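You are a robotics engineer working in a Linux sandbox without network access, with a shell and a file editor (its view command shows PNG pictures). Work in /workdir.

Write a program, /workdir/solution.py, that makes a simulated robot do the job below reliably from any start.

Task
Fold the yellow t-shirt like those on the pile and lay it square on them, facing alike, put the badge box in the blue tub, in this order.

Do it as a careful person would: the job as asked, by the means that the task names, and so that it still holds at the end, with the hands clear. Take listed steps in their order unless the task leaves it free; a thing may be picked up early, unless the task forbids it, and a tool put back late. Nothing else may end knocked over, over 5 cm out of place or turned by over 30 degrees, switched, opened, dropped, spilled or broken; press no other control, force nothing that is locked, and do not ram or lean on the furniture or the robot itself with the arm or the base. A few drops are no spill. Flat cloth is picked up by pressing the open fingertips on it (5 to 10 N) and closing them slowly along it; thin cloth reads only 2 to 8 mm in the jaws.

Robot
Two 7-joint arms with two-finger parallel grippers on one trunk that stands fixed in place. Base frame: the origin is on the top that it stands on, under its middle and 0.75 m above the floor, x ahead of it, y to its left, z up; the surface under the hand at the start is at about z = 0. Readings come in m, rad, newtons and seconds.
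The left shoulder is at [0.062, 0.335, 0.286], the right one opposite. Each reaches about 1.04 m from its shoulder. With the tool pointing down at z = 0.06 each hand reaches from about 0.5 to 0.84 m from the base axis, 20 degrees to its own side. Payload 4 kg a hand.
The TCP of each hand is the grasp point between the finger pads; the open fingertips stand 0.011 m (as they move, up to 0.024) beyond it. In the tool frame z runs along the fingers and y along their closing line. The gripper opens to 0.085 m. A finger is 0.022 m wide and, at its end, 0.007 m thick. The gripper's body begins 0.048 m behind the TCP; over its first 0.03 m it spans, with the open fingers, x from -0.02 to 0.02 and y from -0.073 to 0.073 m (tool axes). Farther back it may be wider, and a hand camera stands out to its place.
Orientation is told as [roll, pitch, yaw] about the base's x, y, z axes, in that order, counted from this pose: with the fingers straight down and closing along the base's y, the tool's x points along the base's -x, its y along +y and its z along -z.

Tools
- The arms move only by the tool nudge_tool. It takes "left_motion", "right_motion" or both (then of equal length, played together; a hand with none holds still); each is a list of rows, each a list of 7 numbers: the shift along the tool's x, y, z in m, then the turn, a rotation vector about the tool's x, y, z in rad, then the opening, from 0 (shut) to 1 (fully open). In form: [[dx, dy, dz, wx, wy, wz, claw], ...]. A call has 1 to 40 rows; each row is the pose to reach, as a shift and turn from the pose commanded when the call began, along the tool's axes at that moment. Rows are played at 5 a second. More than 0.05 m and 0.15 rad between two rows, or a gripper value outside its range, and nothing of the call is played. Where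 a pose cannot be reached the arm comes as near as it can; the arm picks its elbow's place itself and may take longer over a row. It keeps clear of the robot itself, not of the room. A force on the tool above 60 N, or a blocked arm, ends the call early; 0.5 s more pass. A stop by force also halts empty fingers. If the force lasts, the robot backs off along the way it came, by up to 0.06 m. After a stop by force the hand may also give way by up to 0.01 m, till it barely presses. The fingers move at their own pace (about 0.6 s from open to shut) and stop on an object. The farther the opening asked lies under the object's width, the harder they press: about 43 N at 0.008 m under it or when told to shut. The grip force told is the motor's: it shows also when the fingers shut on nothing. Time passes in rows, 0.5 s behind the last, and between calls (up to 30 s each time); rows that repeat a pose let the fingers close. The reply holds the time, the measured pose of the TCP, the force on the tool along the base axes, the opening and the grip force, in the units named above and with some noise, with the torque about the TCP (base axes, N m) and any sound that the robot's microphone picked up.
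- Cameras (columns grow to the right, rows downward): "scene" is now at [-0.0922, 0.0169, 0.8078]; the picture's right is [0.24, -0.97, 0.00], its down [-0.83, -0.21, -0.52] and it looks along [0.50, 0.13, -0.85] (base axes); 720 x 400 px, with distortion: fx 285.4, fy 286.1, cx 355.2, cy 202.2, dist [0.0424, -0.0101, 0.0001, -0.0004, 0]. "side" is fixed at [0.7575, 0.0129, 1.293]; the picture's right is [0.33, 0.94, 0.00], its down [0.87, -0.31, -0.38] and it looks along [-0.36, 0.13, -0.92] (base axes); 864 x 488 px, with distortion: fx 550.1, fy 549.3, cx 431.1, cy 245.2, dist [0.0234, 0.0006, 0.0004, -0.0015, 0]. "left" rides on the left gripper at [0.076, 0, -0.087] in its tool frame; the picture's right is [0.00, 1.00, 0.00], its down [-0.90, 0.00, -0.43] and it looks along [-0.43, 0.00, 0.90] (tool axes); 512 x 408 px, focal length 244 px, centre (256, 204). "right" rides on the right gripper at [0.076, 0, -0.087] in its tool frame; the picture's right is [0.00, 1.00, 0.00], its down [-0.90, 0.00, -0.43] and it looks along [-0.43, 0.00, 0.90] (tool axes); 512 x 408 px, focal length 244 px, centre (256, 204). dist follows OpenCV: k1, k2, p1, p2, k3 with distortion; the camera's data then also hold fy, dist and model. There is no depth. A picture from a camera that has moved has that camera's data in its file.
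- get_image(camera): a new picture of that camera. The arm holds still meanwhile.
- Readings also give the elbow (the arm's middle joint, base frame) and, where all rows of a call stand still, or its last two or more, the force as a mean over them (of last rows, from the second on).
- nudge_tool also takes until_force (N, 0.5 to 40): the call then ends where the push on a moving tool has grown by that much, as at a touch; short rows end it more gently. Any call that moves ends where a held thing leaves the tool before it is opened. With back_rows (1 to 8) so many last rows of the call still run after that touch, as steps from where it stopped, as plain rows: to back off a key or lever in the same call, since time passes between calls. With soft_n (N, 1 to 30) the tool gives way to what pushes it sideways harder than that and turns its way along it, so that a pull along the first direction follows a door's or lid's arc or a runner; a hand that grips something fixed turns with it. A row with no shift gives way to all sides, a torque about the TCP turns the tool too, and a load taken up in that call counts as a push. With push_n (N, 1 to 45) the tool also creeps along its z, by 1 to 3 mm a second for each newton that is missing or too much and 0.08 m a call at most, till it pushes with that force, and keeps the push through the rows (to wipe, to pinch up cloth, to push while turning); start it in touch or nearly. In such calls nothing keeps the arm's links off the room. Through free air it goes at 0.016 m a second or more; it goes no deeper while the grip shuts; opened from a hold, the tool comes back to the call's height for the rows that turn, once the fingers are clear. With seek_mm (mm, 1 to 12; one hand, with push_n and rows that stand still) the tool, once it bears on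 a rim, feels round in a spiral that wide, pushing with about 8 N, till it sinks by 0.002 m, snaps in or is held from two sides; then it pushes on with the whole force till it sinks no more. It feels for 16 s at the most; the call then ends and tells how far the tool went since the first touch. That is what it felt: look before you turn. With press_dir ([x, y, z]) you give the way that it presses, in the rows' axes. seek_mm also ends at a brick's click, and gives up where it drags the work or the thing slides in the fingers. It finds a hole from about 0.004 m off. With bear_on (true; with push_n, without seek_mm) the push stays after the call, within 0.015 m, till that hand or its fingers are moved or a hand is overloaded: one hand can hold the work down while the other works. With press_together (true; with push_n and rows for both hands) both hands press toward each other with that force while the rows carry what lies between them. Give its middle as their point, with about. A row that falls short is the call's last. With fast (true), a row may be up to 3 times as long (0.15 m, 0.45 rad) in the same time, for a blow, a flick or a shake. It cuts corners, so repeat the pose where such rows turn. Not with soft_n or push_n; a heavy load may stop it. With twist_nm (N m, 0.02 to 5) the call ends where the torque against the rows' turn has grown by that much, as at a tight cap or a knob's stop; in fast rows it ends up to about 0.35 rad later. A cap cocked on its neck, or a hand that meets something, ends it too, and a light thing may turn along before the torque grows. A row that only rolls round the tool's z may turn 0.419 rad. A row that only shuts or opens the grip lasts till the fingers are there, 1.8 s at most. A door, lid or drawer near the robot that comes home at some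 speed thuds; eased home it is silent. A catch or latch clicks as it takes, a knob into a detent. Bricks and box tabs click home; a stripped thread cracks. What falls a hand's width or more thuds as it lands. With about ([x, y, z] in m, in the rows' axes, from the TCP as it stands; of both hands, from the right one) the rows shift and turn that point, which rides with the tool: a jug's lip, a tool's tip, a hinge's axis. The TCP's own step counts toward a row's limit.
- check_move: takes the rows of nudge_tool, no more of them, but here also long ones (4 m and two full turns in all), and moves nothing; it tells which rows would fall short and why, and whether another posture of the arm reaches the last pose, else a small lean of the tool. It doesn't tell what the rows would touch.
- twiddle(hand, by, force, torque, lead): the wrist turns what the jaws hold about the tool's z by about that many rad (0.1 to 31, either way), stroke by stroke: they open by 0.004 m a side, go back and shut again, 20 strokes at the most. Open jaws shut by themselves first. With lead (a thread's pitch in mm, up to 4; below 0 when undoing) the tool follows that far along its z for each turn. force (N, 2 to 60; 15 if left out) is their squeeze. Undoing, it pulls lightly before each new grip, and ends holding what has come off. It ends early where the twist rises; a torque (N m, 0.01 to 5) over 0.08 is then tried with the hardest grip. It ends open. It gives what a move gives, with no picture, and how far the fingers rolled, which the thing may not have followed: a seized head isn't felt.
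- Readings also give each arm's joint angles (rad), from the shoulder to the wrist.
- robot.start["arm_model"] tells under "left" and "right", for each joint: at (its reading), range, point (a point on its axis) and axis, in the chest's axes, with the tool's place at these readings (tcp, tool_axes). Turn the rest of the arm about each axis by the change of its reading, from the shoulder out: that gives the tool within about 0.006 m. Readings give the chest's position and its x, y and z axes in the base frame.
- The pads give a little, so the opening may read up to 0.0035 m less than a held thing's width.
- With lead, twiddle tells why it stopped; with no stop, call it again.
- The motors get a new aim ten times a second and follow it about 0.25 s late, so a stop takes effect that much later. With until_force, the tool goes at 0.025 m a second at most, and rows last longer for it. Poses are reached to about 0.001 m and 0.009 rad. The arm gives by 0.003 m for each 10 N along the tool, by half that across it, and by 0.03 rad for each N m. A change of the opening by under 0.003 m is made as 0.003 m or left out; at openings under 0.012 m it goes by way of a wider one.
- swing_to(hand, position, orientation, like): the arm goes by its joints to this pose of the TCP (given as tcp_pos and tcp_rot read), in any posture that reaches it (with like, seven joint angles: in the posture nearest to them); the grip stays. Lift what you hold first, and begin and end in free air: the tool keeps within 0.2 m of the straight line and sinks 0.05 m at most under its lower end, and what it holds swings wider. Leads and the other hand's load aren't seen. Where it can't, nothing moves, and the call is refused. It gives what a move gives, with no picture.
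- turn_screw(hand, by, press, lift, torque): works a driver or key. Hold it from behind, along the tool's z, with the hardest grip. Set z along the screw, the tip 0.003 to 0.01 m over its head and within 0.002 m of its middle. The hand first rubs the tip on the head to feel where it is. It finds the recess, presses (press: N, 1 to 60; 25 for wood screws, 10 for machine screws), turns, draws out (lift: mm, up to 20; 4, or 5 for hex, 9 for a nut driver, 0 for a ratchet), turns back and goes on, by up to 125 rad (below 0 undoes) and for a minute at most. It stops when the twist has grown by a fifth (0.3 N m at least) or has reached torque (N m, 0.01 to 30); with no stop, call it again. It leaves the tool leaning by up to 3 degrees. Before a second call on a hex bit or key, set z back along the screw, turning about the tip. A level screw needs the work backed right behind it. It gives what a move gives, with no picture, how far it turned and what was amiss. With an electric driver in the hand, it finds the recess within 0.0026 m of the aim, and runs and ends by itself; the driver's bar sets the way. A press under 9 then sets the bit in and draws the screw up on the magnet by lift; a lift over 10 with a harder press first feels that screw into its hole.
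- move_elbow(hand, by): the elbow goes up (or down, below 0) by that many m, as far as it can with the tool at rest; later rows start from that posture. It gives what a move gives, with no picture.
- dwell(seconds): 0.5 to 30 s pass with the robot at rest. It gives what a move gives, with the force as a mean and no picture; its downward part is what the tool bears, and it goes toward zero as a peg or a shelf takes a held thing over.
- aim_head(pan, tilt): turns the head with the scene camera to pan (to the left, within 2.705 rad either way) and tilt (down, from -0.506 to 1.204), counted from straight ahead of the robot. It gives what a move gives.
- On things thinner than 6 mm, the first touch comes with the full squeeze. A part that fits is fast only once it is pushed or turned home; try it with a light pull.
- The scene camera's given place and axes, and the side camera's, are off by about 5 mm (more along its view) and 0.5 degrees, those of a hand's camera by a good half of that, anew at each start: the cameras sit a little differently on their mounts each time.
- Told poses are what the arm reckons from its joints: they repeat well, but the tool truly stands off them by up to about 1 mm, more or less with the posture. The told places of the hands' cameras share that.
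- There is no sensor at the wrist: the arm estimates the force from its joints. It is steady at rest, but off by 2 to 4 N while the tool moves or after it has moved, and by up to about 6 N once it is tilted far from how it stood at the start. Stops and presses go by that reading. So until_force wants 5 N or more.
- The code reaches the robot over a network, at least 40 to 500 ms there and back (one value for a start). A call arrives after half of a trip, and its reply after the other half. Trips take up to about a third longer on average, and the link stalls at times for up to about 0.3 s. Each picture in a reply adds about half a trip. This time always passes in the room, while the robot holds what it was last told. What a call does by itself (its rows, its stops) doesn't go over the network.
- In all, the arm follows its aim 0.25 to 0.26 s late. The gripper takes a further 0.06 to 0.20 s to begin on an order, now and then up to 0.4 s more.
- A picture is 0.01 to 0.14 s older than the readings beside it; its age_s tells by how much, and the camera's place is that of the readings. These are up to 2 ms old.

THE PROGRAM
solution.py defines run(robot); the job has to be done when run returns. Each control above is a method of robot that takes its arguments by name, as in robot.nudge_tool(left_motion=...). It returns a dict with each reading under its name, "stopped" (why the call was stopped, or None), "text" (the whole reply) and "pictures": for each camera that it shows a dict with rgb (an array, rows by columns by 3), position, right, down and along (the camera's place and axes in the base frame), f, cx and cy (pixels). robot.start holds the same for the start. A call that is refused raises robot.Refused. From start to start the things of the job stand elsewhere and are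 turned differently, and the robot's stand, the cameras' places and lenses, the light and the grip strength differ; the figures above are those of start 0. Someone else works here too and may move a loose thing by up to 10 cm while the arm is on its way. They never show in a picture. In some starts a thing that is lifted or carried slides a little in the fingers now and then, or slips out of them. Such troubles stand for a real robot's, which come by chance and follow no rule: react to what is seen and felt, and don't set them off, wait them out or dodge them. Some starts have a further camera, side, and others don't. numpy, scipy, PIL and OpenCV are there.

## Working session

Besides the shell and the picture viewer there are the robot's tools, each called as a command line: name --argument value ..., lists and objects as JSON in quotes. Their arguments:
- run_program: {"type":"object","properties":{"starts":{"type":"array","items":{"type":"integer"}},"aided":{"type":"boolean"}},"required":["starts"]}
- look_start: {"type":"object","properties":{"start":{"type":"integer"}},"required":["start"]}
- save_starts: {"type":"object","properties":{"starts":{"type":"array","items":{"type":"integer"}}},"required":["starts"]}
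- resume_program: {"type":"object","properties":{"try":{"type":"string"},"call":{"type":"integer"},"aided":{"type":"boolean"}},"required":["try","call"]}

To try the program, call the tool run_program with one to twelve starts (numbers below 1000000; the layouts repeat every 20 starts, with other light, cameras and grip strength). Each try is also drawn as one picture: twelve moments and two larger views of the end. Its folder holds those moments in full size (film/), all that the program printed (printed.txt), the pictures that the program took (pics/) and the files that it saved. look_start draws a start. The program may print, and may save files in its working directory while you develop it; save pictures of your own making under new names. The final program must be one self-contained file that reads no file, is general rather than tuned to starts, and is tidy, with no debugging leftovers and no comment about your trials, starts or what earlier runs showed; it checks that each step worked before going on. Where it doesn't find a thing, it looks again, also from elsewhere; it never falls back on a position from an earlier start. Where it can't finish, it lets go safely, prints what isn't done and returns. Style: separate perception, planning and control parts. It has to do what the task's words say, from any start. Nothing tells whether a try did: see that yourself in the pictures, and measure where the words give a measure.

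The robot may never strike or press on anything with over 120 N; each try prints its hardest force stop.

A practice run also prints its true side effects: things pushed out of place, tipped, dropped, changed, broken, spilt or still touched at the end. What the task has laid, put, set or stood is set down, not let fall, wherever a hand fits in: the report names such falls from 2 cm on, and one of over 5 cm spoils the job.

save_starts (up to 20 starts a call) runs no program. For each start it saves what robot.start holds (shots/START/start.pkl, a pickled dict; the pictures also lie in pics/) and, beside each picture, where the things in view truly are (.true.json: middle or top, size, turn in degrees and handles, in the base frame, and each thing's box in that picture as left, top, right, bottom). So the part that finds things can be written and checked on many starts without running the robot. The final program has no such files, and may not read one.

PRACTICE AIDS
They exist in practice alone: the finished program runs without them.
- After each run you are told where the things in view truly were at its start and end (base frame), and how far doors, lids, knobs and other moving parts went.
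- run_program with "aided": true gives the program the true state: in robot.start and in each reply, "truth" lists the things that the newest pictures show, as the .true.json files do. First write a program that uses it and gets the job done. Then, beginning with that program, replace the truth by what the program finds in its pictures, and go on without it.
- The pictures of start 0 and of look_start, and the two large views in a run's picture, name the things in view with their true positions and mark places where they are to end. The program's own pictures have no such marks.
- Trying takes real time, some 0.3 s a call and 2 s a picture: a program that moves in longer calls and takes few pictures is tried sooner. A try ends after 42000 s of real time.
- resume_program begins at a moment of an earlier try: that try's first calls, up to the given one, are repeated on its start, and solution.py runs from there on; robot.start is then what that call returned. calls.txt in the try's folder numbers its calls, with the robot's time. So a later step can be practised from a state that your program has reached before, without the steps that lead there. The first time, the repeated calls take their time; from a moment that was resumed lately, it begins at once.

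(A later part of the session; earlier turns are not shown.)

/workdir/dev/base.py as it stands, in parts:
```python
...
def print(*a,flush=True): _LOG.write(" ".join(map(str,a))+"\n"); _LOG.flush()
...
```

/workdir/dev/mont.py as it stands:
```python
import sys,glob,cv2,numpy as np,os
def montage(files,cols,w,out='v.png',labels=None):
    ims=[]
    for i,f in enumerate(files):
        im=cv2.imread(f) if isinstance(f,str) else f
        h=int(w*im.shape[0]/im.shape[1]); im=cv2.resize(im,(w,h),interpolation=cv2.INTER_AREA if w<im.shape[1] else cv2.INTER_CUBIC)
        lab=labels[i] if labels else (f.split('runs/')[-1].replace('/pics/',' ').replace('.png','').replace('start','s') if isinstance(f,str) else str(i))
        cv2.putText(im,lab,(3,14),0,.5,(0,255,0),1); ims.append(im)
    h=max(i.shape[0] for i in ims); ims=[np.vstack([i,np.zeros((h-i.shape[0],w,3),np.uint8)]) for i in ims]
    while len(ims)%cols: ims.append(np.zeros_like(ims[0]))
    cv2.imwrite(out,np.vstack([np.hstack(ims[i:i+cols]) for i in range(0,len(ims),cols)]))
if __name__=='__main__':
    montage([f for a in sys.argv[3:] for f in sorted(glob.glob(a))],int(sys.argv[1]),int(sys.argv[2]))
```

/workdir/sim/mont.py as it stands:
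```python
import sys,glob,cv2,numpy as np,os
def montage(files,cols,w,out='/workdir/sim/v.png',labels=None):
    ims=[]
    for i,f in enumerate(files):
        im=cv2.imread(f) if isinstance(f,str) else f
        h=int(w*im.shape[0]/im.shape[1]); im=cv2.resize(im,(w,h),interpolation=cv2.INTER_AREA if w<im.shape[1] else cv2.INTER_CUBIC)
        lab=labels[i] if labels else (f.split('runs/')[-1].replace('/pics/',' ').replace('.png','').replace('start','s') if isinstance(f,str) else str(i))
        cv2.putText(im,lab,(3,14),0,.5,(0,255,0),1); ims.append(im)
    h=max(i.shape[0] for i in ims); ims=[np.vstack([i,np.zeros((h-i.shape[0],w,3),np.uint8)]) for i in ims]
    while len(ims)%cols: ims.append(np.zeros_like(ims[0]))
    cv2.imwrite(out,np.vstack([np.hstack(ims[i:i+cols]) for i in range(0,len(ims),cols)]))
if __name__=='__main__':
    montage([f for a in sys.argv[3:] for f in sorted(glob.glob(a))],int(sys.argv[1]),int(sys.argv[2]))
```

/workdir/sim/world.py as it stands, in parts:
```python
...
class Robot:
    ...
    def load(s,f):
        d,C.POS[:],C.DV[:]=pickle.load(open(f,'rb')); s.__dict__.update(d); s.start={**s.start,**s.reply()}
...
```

View /workdir/sim/v.png

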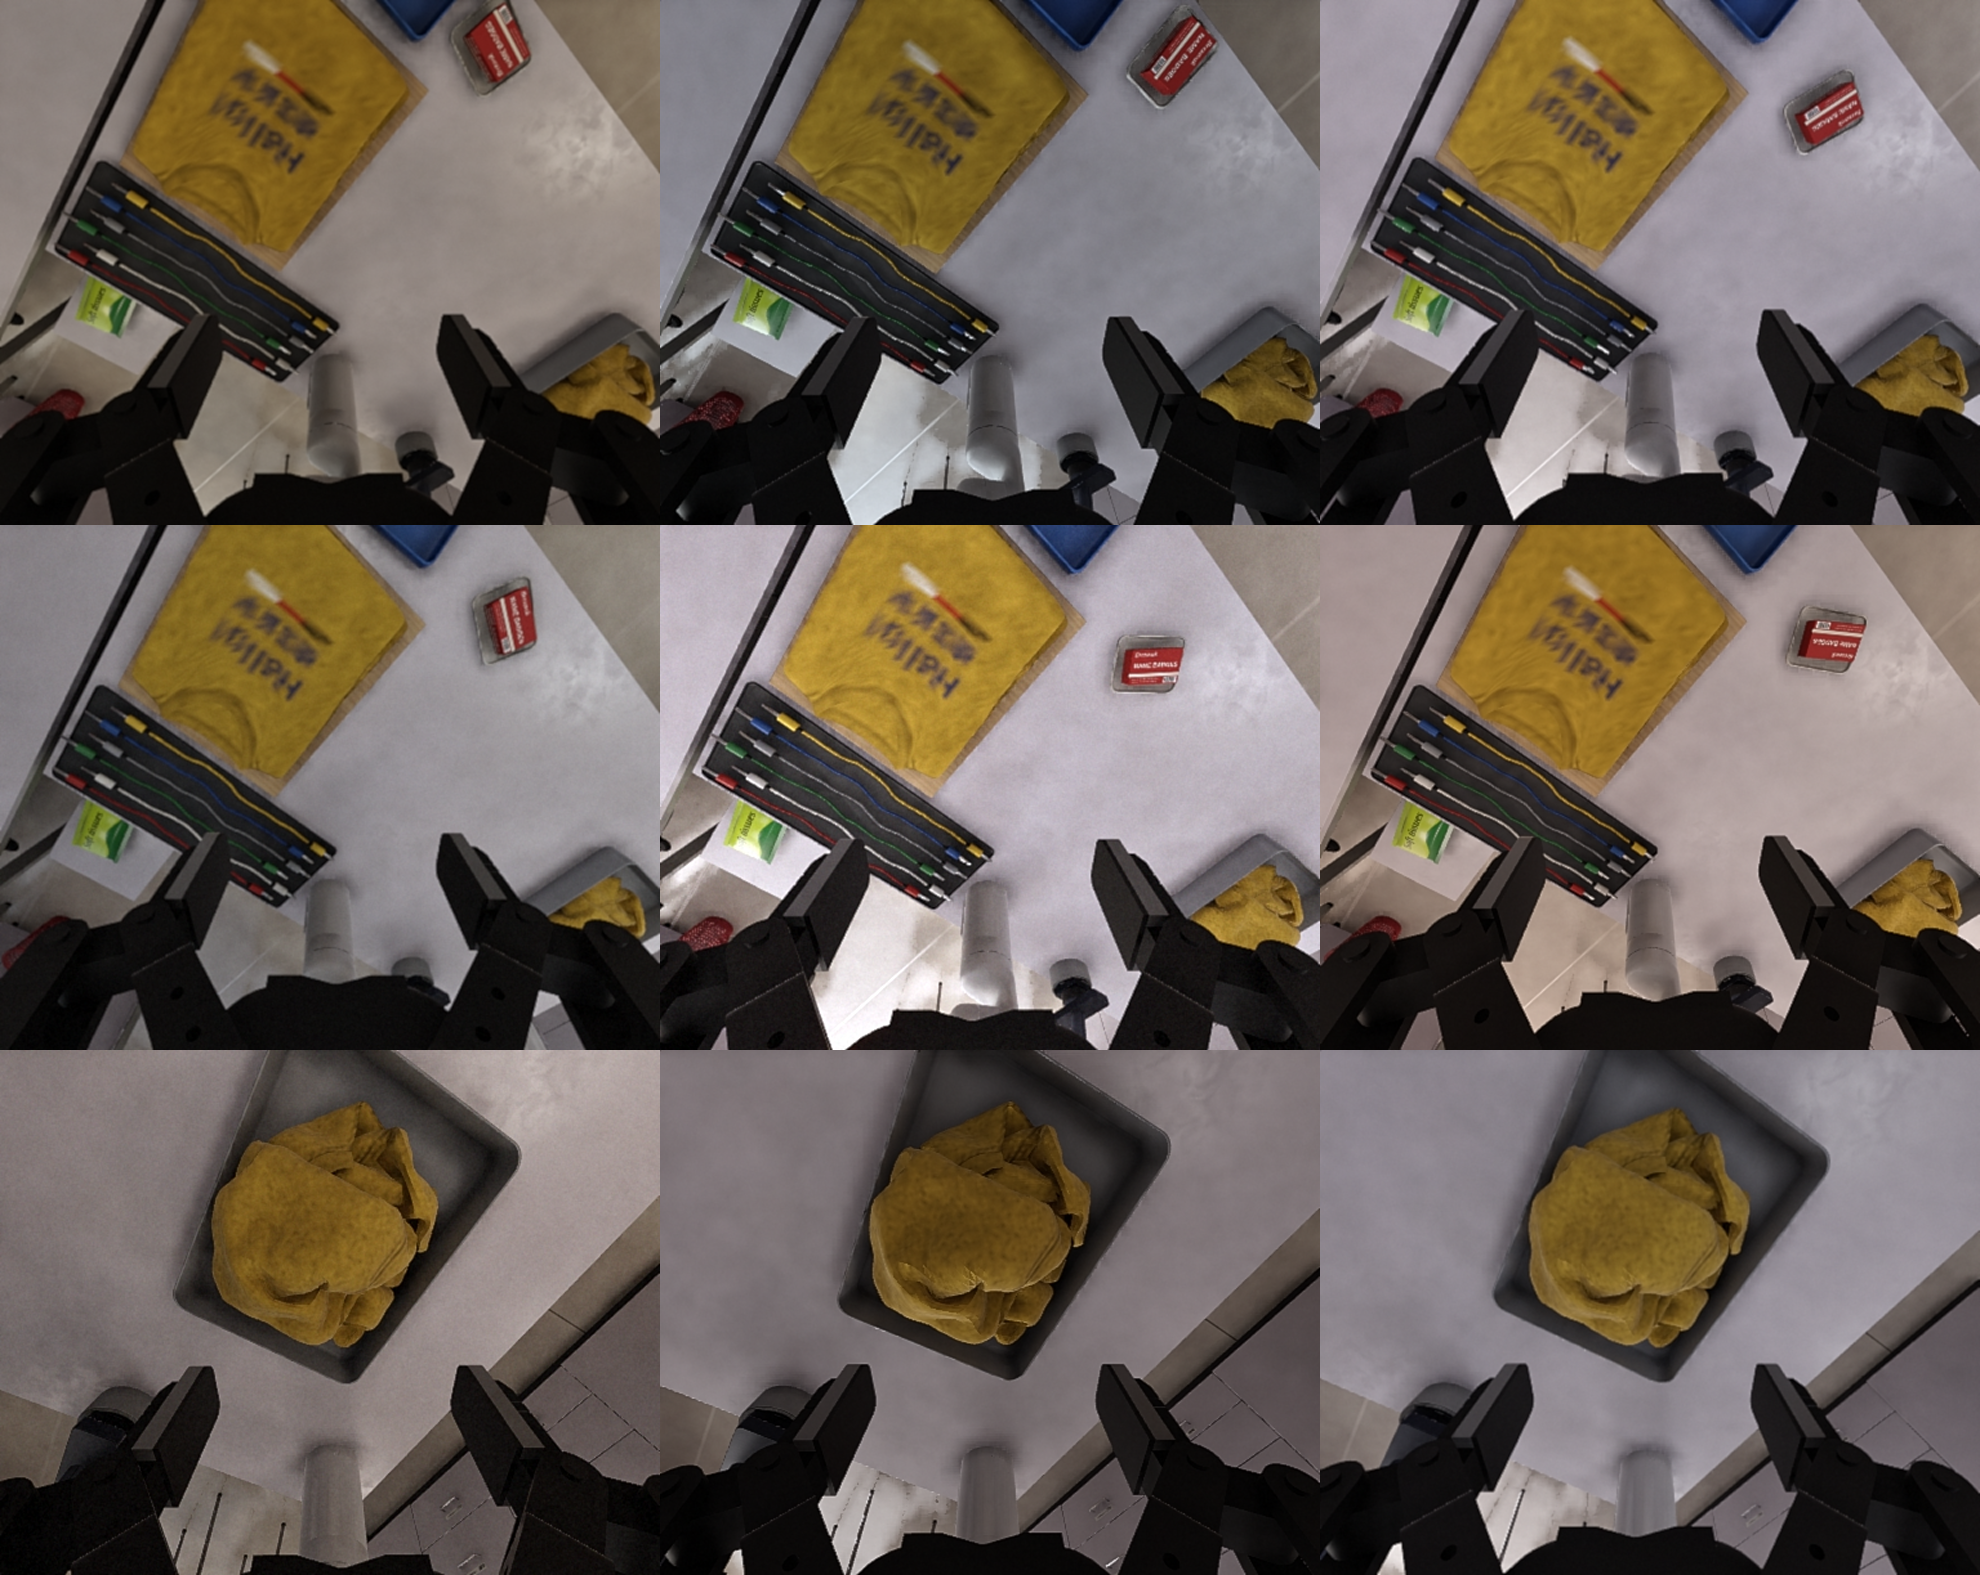

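```bash
cd /workdir; for k in 0 1 2 3 4 5 6 7 8 9 10 11; do echo s$k $(grep -E "hang length|dist to" runs/004_start$k/printed.txt runs/004_start$k/pics/log.txt runs/004_start$k/log.txt 2>/dev/null | sed 's/.*txt://' | tr '\n' ' ' | cut -c1-330); done; python - <<'EOF'
import sys,glob,cv2
sys.path.insert(0,'sim')
import mont
ims=[];L=[]
for k in range(12):
    f=sorted(glob.glob(f'runs/004_start{k}/pics/*_scene.png'))
    for j in (1,2):
        if len(f)>j: im=cv2.imread(f[j]); ims.append(im[:330,250:500]); L.append(f'{k} {j}')
mont.montage(ims,8,250,labels=L)
EOF
```

```text
s0 hang length 0.41200000000000037 hang length 0.6640000000000006 left dist to corners [0.101 0.144 0.587 0.543] left dist to corners [0.113 0.219 0.612 0.55 ] right dist to corners [0.601 0.602 0.173 0.374]
s1 hang length 0.4200000000000004 hang length 0.5320000000000005 left dist to corners [0.125 0.237 0.098 0.55 ] left dist to corners [0.188 0.265 0.677 0.446] right dist to corners [0.52 0.49 0.609 0.049]
s2 hang length 0.6520000000000006 hang length 0.6160000000000005 left dist to corners [0.188 0.027 0.021 0.68 ] left dist to corners [0.453 0.037 0.023 0.541] right dist to corners [0.473 0.551 0.55 0.026]
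s3 hang length 0.40800000000000036 hang length 0.6720000000000006 left dist to corners [0.08 0.177 0.632 0.579] left dist to corners [0.122 0.231 0.628 0.586] right dist to corners [0.652 0.647 0.286 0.424]
s4 hang length 0.4360000000000004 hang length 0.72 left dist to corners [0.045 0.051 0.108 0.477]
s5 hang length 0.4480000000000004 hang length 0.7000000000000006 left dist to corners [0.727 0.488 0.037 0.638] left dist to corners [0.735 0.502 0.044 0.619] right dist to corners [0.547 0.764 0.635 0.028] left dist to corners [0.584 0.539 0.045 0.613] right dist to corners [0.278 0.195 0.651 0.643]
s6 hang length 0.39600000000000035 hang length 0.6120000000000005 left dist to corners [0.057 0.083 0.556 0.529] left dist to corners [0.127 0.166 0.568 0.565] right dist to corners [0.596 0.576 0.217 0.379]
s7 hang length 0.4280000000000004 hang length 0.6440000000000006 left dist to corners [0.664 0.419 0.033 0.598] left dist to corners [0.691 0.459 0.034 0.567] right dist to corners [0.532 0.729 0.582 0.023] left dist to corners [0.549 0.476 0.035 0.59 ] right dist to corners [0.228 0.24 0.661 0.578]
s8 hang length 0.6480000000000006 hang length 0.24800000000000022 left dist to corners [0.214 0.21 0.094 0.215]
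s9 hang length 0.4240000000000004 hang length 0.6760000000000006 left dist to corners [0.192 0.204 0.619 0.619] left dist to corners [0.208 0.237 0.632 0.634] right dist to corners [0.671 0.631 0.283 0.428] left dist to corners [0.19 0.251 0.58 0.461] right dist to corners [0.433 0.373 0.171 0.028]
s10 hang length 0.40800000000000036 hang length 0.4400000000000004 left dist to corners [0.124 0.075 0.096 0.479] left dist to corners [0.169 0.274 0.395 0.385] right dist to corners [0.419 0.373 0.16 0.05 ]
s11 hang length 0.5960000000000005 hang length 0.7880000000000007 left dist to corners [0.381 0.024 0.533 0.712] left dist to corners [0.41 0.028 0.531 0.713] right dist to corners [0.548 0.726 0.676 0.02 ] left dist to corners [0.719 0.535 0.104 0.627] right dist to corners [0.507 0.761 0.661 0.02 ]
```

View /workdir/sim/v.png

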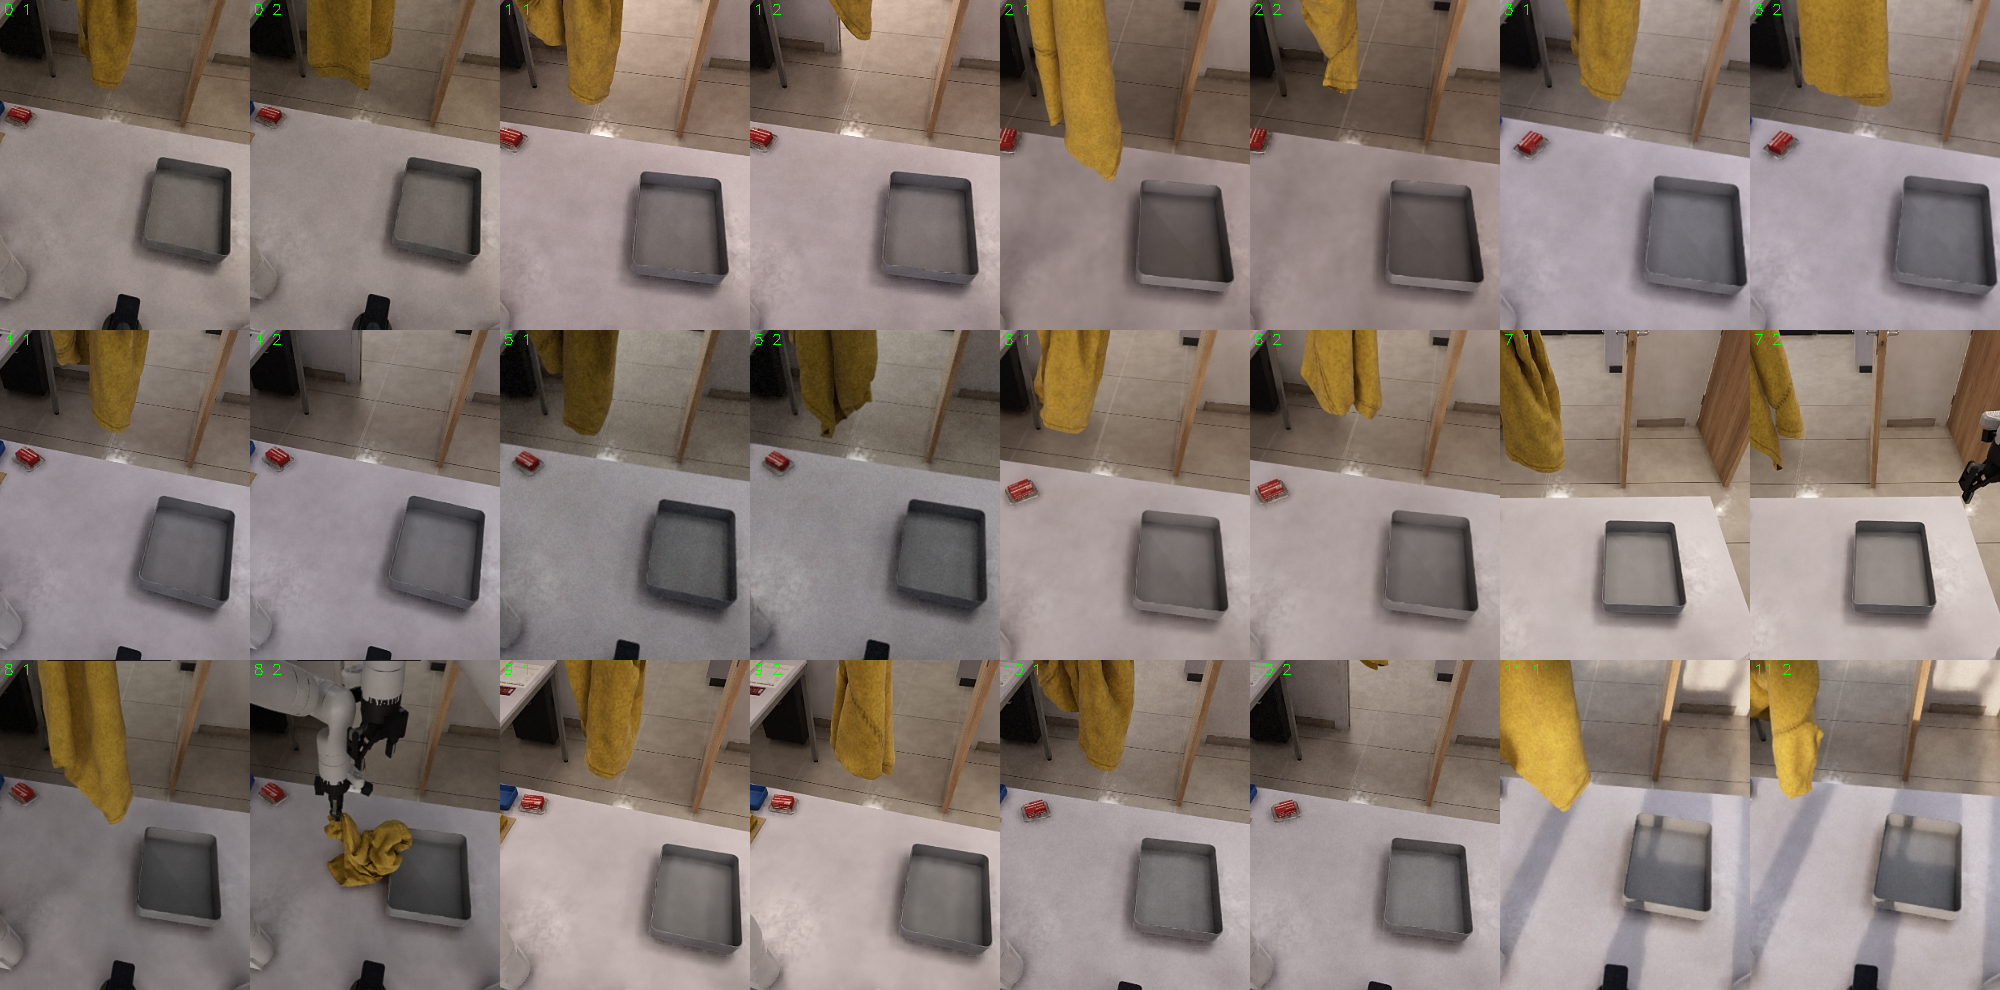

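```bash
cd /workdir; python - <<'EOF'
import pickle
s=pickle.load(open('shots/0/start.pkl','rb'))
for j in s['arm_model']['left']['joints'] if isinstance(s['arm_model']['left'],dict) and 'joints' in s['arm_model']['left'] else s['arm_model']['left'].items(): print(j)
print({k:(v if k!='rgb' else v.shape) for k,v in s['pictures']['scene'].items()})
print({k:(v if k!='rgb' else v.shape) for k,v in s['pictures']['left'].items()})
print(s.keys())
EOF
cat sim/kin.py; grep -n "left \[" runs/004_start0/printed.txt | head -24 | cut -c1-170; grep -v "^ \|^\[" runs/004_start0/printed.txt | head -60 | cut -c1-220
```

```text
('at', [0.42656, 0.26564, 0.98402, 1.56312, -0.22375, 1.43239, -2.57035])
('range', [[-3.05433, 3.05433], [-2.19911, 2.19911], [-3.05433, 3.05433], [0.03491, 2.53073], [-3.05433, 3.05433], [-2.04204, 2.04204], [-3.05433, 3.05433]])
('point', [[0.06, 0.33, -0.1283], [0.0622, 0.3349, 0.0], [0.1152, 0.3178, 0.203], [0.1686, 0.2897, 0.4046], [0.3454, 0.3961, 0.3745], [0.4337, 0.4527, 0.3599], [0.4339, 0.4524, 0.1924]])
('axis', [[0.0, 0.0, -1.0], [0.4138, 0.9104, 0.0], [0.239, -0.1086, 0.9649], [-0.5025, 0.8365, 0.2187], [0.8327, 0.5362, -0.1379], [-0.5416, 0.8407, -0.0012], [0.0007, -0.001, -1.0]])
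('slides', [False, False, False, False, False, False, False])
('tcp', [0.434, 0.4523, 0.0504])
('tool_axes', [[-1.0, -0.0011, -0.0007], [-0.0011, 1.0, -0.001], [0.0007, -0.001, -1.0]])
{'position': array([-0.0922,  0.0169,  0.8078]), 'right': array([ 0.2415, -0.9704,  0.    ]), 'down': array([-0.8297, -0.2065, -0.5186]), 'along': array([ 0.5032,  0.1252, -0.855 ]), 'f': 285.4, 'cx': 355.2, 'cy': 202.2, 'fy': 286.1, 'dist': array([ 0.0424, -0.0101,  0.0001, -0.0004,  0.    ]), 'model': 'radial', 'age_s': 0.045, 'rgb': (400, 720, 3)}
{'position': array([0.3581, 0.4522, 0.4228]), 'right': array([-0.0011,  1.    , -0.0016]), 'down': array([0.9027, 0.0017, 0.4304]), 'along': array([ 0.4304, -0.001 , -0.9027]), 'f': 244.5, 'cx': 256.0, 'cy': 204.0, 'age_s': 0.048, 'rgb': (408, 512, 3)}
dict_keys(['stopped', 'text', 't', 'left_tcp_pos', 'left_tcp_rot', 'left_force', 'left_wrist_torque', 'left_width', 'left_grip_force', 'left_joint angles', 'left_elbow', 'right_tcp_pos', 'right_tcp_rot', 'right_force', 'right_wrist_torque', 'right_width', 'right_grip_force', 'right_joint angles', 'right_elbow', 'chest position', 'chest axes', 'head pan, tilt', 'pictures', 'arm_model'])
import numpy as np,pickle
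from scipy.spatial.transform import Rotation as Rot
def tool(az,el,roll=0.):
    """fingers point to azimuth az, el below level (degrees); roll 0: camera up / outward"""
    a,e=np.radians([az,el])
    z=np.array([np.cos(e)*np.cos(a),np.cos(e)*np.sin(a),-np.sin(e)])
    x=np.array([np.sin(e)*np.cos(a),np.sin(e)*np.sin(a),np.cos(e)])
    return np.stack([x,np.cross(z,x),z],1)@Rot.from_rotvec([0,0,np.radians(roll)]).as_matrix()
def rod(a,t):
    K=np.array([[0,-a[2],a[1]],[a[2],0,-a[0]],[-a[1],a[0],0]]); return np.eye(3)+np.sin(t)*K+(1-np.cos(t))*K@K
class Arm:
    def __init__(s,start,h):
        m=start['arm_model'][h]; c=np.array(start['chest position'])
        s.q0=np.array(m['at']); s.rng=np.array(m['range']); s.P=np.array(m['point'])+c; s.A=np.array(m['axis']); s.A/=np.linalg.norm(s.A,axis=1)[:,None]
        s.tcp=np.array(m['tcp'])+c; s.R=np.array(m['tool_axes']).T
    def fk(s,q):
        R=np.eye(3); t=np.zeros(3); P=[];A=[]
        for i in range(7):
            P.append(R@s.P[i]+t); A.append(R@s.A[i])
            Ri=rod(s.A[i],q[i]-s.q0[i]); t=t+R@(s.P[i]-Ri@s.P[i]); R=R@Ri
        return R@s.tcp+t,R@s.R,np.array(P),np.array(A)
    def ik(s,p,R,q,it=60):
        q=q.copy()
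        for k in range(it):
            x,Q,P,A=s.fk(q); e=np.r_[p-x,0.3*Rot.from_matrix(R@Q.T).as_rotvec()]
            if np.linalg.norm(e)<3e-4 and k>3: break
            J=np.vstack([np.cross(A,x-P).T,0.3*A.T])
            Ji=J.T@np.linalg.inv(J@J.T+1e-4*np.eye(6))
            m=s.rng.mean(1); w=s.rng[:,1]-m
            g=-0.15*((q-m)/w)**7; g[2]-=0.02*q[2]
            d=Ji@e+(np.eye(7)-Ji@J)@g
            d*=min(1,0.2/np.abs(d).max()); q=np.clip(q+d,s.rng[:,0]+.03,s.rng[:,1]-.03)
        return q,np.linalg.norm(e[:3]),np.linalg.norm(e[3:])/0.3
if __name__=='__main__':
    np.set_printoptions(precision=2,suppress=True)
    st=pickle.load(open('../shots/0/start.pkl','rb'))
    for h in('left','right'):
        a=Arm(st,h); print(h,np.linalg.norm(a.P[3]-a.P[1]),np.linalg.norm(a.P[5]-a.P[3]),np.linalg.norm(a.tcp-a.P[5]))
        sh=a.P[1]
        for p,el in [((.4,.1,.02),90),((.15,.15,.02),90),((.2,.35,.02),90),((.2,.45,.02),90),((.72,0,.02),90),((.72,.3,.02),90),((.45,.15,.5),70),((.45,.15,.75),30),((.45,.15,.9),0),((.45,.15,1.),-10),((.45,.15,1.1),-30),((.2,.73,.07),90),((.56,.73,.07),90),((.65,.7,.03),90)]:
            az=np.degrees(np.arctan2(p[1]-sh[1],p[0]-sh[0]))
            q=np.array([np.radians(az)*(-1 if h=='left' else 1),.5,0,1.5,0,1,0])
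            q,e,r=a.ik(np.array(p),tool(az,el),q,150); print(p,el,round(az),q,round(e,3),round(r,3))
5:     left [0.4504, 0.3003, 0.3502] err [0. 0. 0.] F [1.4, -0.9, 0.5] w 0.0852 q [ 0.1   0.19  0.03  1.51 -0.    1.44  0.01]
8:     left [0.4494, 0.299, 0.0347] err [-0.001 -0.001 -0.   ] F [-1.1, -1.5, 0.7] w 0.0852 q [ 0.08  0.63  0.01  2.04 -0.03  0.46  0.03]
11:     left [0.4495, 0.2988, 0.0109] err [-0.001 -0.001  0.011] F [-0.5, -1.5, 1.6] w 0.0852 q [ 0.09  0.69  0.02  2.05 -0.03  0.4   0.03]
38:     left [0.4499, 0.3004, 0.0351] err [-0.  0.  0.] F [0.2, -1.7, -2.7] w 0.0593 q [ 0.08  0.63  0.02  2.04 -0.03  0.46  0.03]
41:     left [0.4501, 0.2999, 0.0189] err [ 0.    -0.     0.019] F [-2.0, -0.8, 0.6] w 0.0593 q [ 0.08  0.67  0.02  2.05 -0.03  0.42  0.03]
68:     left [0.4498, 0.2996, 0.0355] err [-0. -0.  0.] F [-0.4, -1.2, -1.3] w 0.0293 q [ 0.08  0.63  0.02  2.04 -0.03  0.46  0.03]
71:     left [0.4502, 0.2994, 0.0236] err [ 0.    -0.001  0.024] F [-1.0, -2.0, 2.5] w 0.0293 q [ 0.08  0.66  0.02  2.05 -0.03  0.44  0.03]
98:     left [0.45, 0.3005, 0.0352] err [0.    0.001 0.   ] F [-0.8, -0.7, -0.6] w 0.0 q [ 0.1   0.63  0.03  2.04 -0.02  0.47  0.02]
101:     left [0.4501, 0.3005, 0.0237] err [0.    0.001 0.024] F [-0.1, -1.1, 3.1] w 0.0 q [ 0.09  0.66  0.02  2.04 -0.02  0.44  0.02]
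128:     left [0.4012, 0.6215, 0.4498] err [ 0.001  0.002 -0.   ] F [-1.2, -1.8, 0.0] w 0.0852 q [-0.51  0.35  0.34  0.98 -0.12  1.83  0.1 ]
146:     left [0.4204, 0.4319, 0.2798] err [ 0.     0.002 -0.   ] F [-0.1, -1.4, 1.2] w 0.06 q [-0.18  0.19  0.13  1.74 -0.03  1.22  0.04]
155:     left [0.3963, 0.3041, 0.0245] err [-0.     0.001  0.001] F [-1.3, -1.5, -0.8] w 0.06 q [-0.03  0.61 -0.13  2.21  0.21  0.33  0.88]
158:     left [0.3972, 0.3036, 0.0267] err [0.001 0.    0.003] F [-2.4, -2.0, 8.1] w 0.0041 q [-0.03  0.61 -0.13  2.21  0.21  0.34  0.88]
162:     left [0.4686, 0.2, 1.0169] err [-0.001  0.    -0.003] F [-2.3, 0.0, 0.5] w 0.0036 q [-0.27 -0.11 -0.35  0.67 -0.3   0.86  0.13]
172:     left [0.4498, 0.4795, 0.3619] err [-0.    -0.001 -0.002] F [-1.5, -0.7, -0.3] w 0.0036 q [-0.51  0.26 -0.18  1.39  0.04  1.5  -0.04]
188:     left [0.4993, 0.4471, 0.7161] err [-0.001  0.    -0.004] F [0.3, -0.7, -1.3] w 0.0036 q [-0.41  0.07 -0.18  0.66  0.03  1.64 -0.01]
200:     left [0.3276, 0.6839, 0.1153] err [-0.002 -0.    -0.003] F [1.0, -1.3, 1.6] w 0.0036 q [-0.95  0.55 -0.03  1.8   0.03  0.78 -0.02]
210:     left [0.3577, 0.5497, 0.4468] err [-0.002 -0.    -0.003] F [0.2, -0.8, -0.3] w 0.0036 q [-0.74  0.15 -0.12  1.25  0.02  1.75 -0.02]
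226:     left [0.3576, 0.5498, 0.4469] err [-0.192  0.02  -0.403] F [0.1, -0.6, -0.2] w 0.0036 q [-0.74  0.15 -0.12  1.25  0.02  1.75 -0.02]
LANE 0 Thu Dec 31 18:06:59 2026
t: 22.2
left_tcp_pos: [0.4495, 0.2989, 0.011]
left_tcp_rot: [0.004, 0.001, 3.066]
left_force: [-0.6, -1.8, 1.2]
left_mean force: [-0.55, -1.66, 1.16]
left_wrist_torque: [0.26, -0.14, -0.16]
left_width: 0.0852
left_grip_force: 0.0
left_joint angles: [0.084, 0.691, 0.014, 2.054, -0.03, 0.396, 0.03]
left_elbow: [0.3279, 0.313, 0.6098]
right_tcp_pos: [0.3983, -0.1286, 0.2998]
right_tcp_rot: [0.0, 0.004, -2.606]
right_force: [-0.5, -1.0, 0.7]
right_mean force: [-0.49, -1.03, 0.69]
right_wrist_torque: [0.23, 0.09, 0.18]
right_width: 0.0852
right_grip_force: 0.1
right_joint angles: [0.44, 0.222, -0.119, 1.634, 0.028, 1.285, -0.026]
right_elbow: [0.1451, -0.2959, 0.6971]
chest position: [-0.0, -0.0001, 0.2858]
chest axes: [[1.0, 0.0, 0.0], [0.0, 1.0, 0.0], [0.0, 0.0, 1.0]]
head pan, tilt: [0.244, 1.026]
t: 27.0
left_tcp_pos: [0.45, 0.2999, 0.0189]
left_tcp_rot: [0.002, 0.001, 3.066]
left_force: [-1.6, -0.3, 0.5]
left_mean force: [-1.63, -0.56, 0.33]
left_wrist_torque: [-0.05, -0.41, -0.17]
left_width: 0.0593
left_grip_force: 0.5
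left_joint angles: [0.082, 0.67, 0.014, 2.049, -0.028, 0.419, 0.03]
left_elbow: [0.3212, 0.3142, 0.6151]
right_tcp_pos: [0.3983, -0.1286, 0.2998]
right_tcp_rot: [0.0, 0.004, -2.606]
right_force: [-0.5, -1.0, 0.7]
right_mean force: [-0.51, -1.02, 0.69]
right_wrist_torque: [0.22, 0.1, 0.18]
right_width: 0.0852
right_grip_force: 0.0
right_joint angles: [0.44, 0.222, -0.119, 1.634, 0.028, 1.285, -0.026]
right_elbow: [0.1451, -0.2959, 0.6971]
chest position: [-0.0, -0.0001, 0.2858]
chest axes: [[1.0, 0.0, 0.0], [0.0, 1.0, 0.0], [0.0, 0.0, 1.0]]
head pan, tilt: [0.244, 1.026]
t: 31.5
left_tcp_pos: [0.4504, 0.2994, 0.0236]
left_tcp_rot: [0.002, 0.001, 3.066]
left_force: [-0.6, -2.0, 2.0]
left_mean force: [-0.62, -1.91, 2.08]
left_wrist_torque: [0.25, -0.16, 0.01]
left_width: 0.0293
left_grip_force: 0.1
left_joint angles: [0.084, 0.66, 0.016, 2.046, -0.026, 0.433, 0.028]
left_elbow: [0.318, 0.3141, 0.6181]
right_tcp_pos: [0.3983, -0.1286, 0.2998]
right_tcp_rot: [0.0, 0.004, -2.606]
right_force: [-0.5, -1.0, 0.7]
right_mean force: [-0.55, -0.98, 0.65]
right_wrist_torque: [0.25, 0.09, 0.2]
```

```bash
cd /workdir; cat > dev/col.py <<'EOF'
import sys,glob,cv2,json,numpy as np
sys.path.insert(0,'/workdir/sim'); import mont
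ims=[]
fs=sorted(glob.glob('/workdir/runs/004_start*/pics/*_left.png'))+sorted(glob.glob('/workdir/runs/004_start*/pics/*_right.png'))+sorted(glob.glob('/workdir/runs/004_start*/pics/*_scene.png'))+sorted(glob.glob('/workdir/shots/*/pics/000_[slr][cei]*.png'))
rows=[]
for f in fs:
    b,g,r=cv2.GaussianBlur(cv2.imread(f).astype(np.float32),(0,0),.8).transpose(2,0,1)
    y=(np.minimum(r,g)-b)/(np.maximum(r,g)+10); m=(y>.3)&(g<1.1*r); m=cv2.erode(m.astype(np.uint8),np.ones((9,9)))>0
    if m.sum()>500: rows.append((np.percentile(y[m],[2,50]),np.median(r[m]),np.median(g[m]/r[m]),np.median(y[~m]),f))
rows.sort(key=lambda e:e[0][1])
for e in rows[:8]+rows[-3:]: print(e[0].round(2),round(e[1]),round(e[2],2),round(e[3],2),e[4])
for e in rows[:4]+[q for q in rows if 'start11/' in q[4]][:8]:
    im=cv2.imread(e[4]); b,g,r=cv2.GaussianBlur(im.astype(np.float32),(0,0),.8).transpose(2,0,1); y=(np.minimum(r,g)-b)/(np.maximum(r,g)+10)
    c,_=cv2.findContours(((y>.33)&(g<1.1*r)).astype(np.uint8),cv2.RETR_LIST,cv2.CHAIN_APPROX_NONE); cv2.drawContours(im,c,-1,(255,0,255),1); ims.append(im)
mont.montage(ims,4,500)
EOF
python dev/col.py
```

```text
[0.34 0.43] 139 0.74 0.0 /workdir/runs/004_start1/pics/051_scene.png
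[0.39 0.43] 139 0.75 -0.01 /workdir/runs/004_start3/pics/039_scene.png
[0.36 0.43] 175 0.71 0.05 /workdir/shots/13/pics/000_right.png
[0.35 0.43] 127 0.72 -0.01 /workdir/runs/004_start11/pics/039_left.png
[0.34 0.43] 166 0.75 -0.0 /workdir/shots/18/pics/000_right.png
[0.35 0.44] 124 0.72 0.04 /workdir/runs/004_start1/pics/045_scene.png
[0.36 0.44] 176 0.76 0.03 /workdir/runs/004_start7/pics/000_right.png
[0.36 0.44] 176 0.76 0.03 /workdir/shots/7/pics/000_right.png
[0.44 0.51] 151 0.8 0.01 /workdir/runs/004_start9/pics/006_left.png
[0.42 0.51] 147 0.8 0.07 /workdir/shots/15/pics/000_side.png
[0.44 0.51] 132 0.79 -0.02 /workdir/runs/004_start5/pics/006_left.png
```

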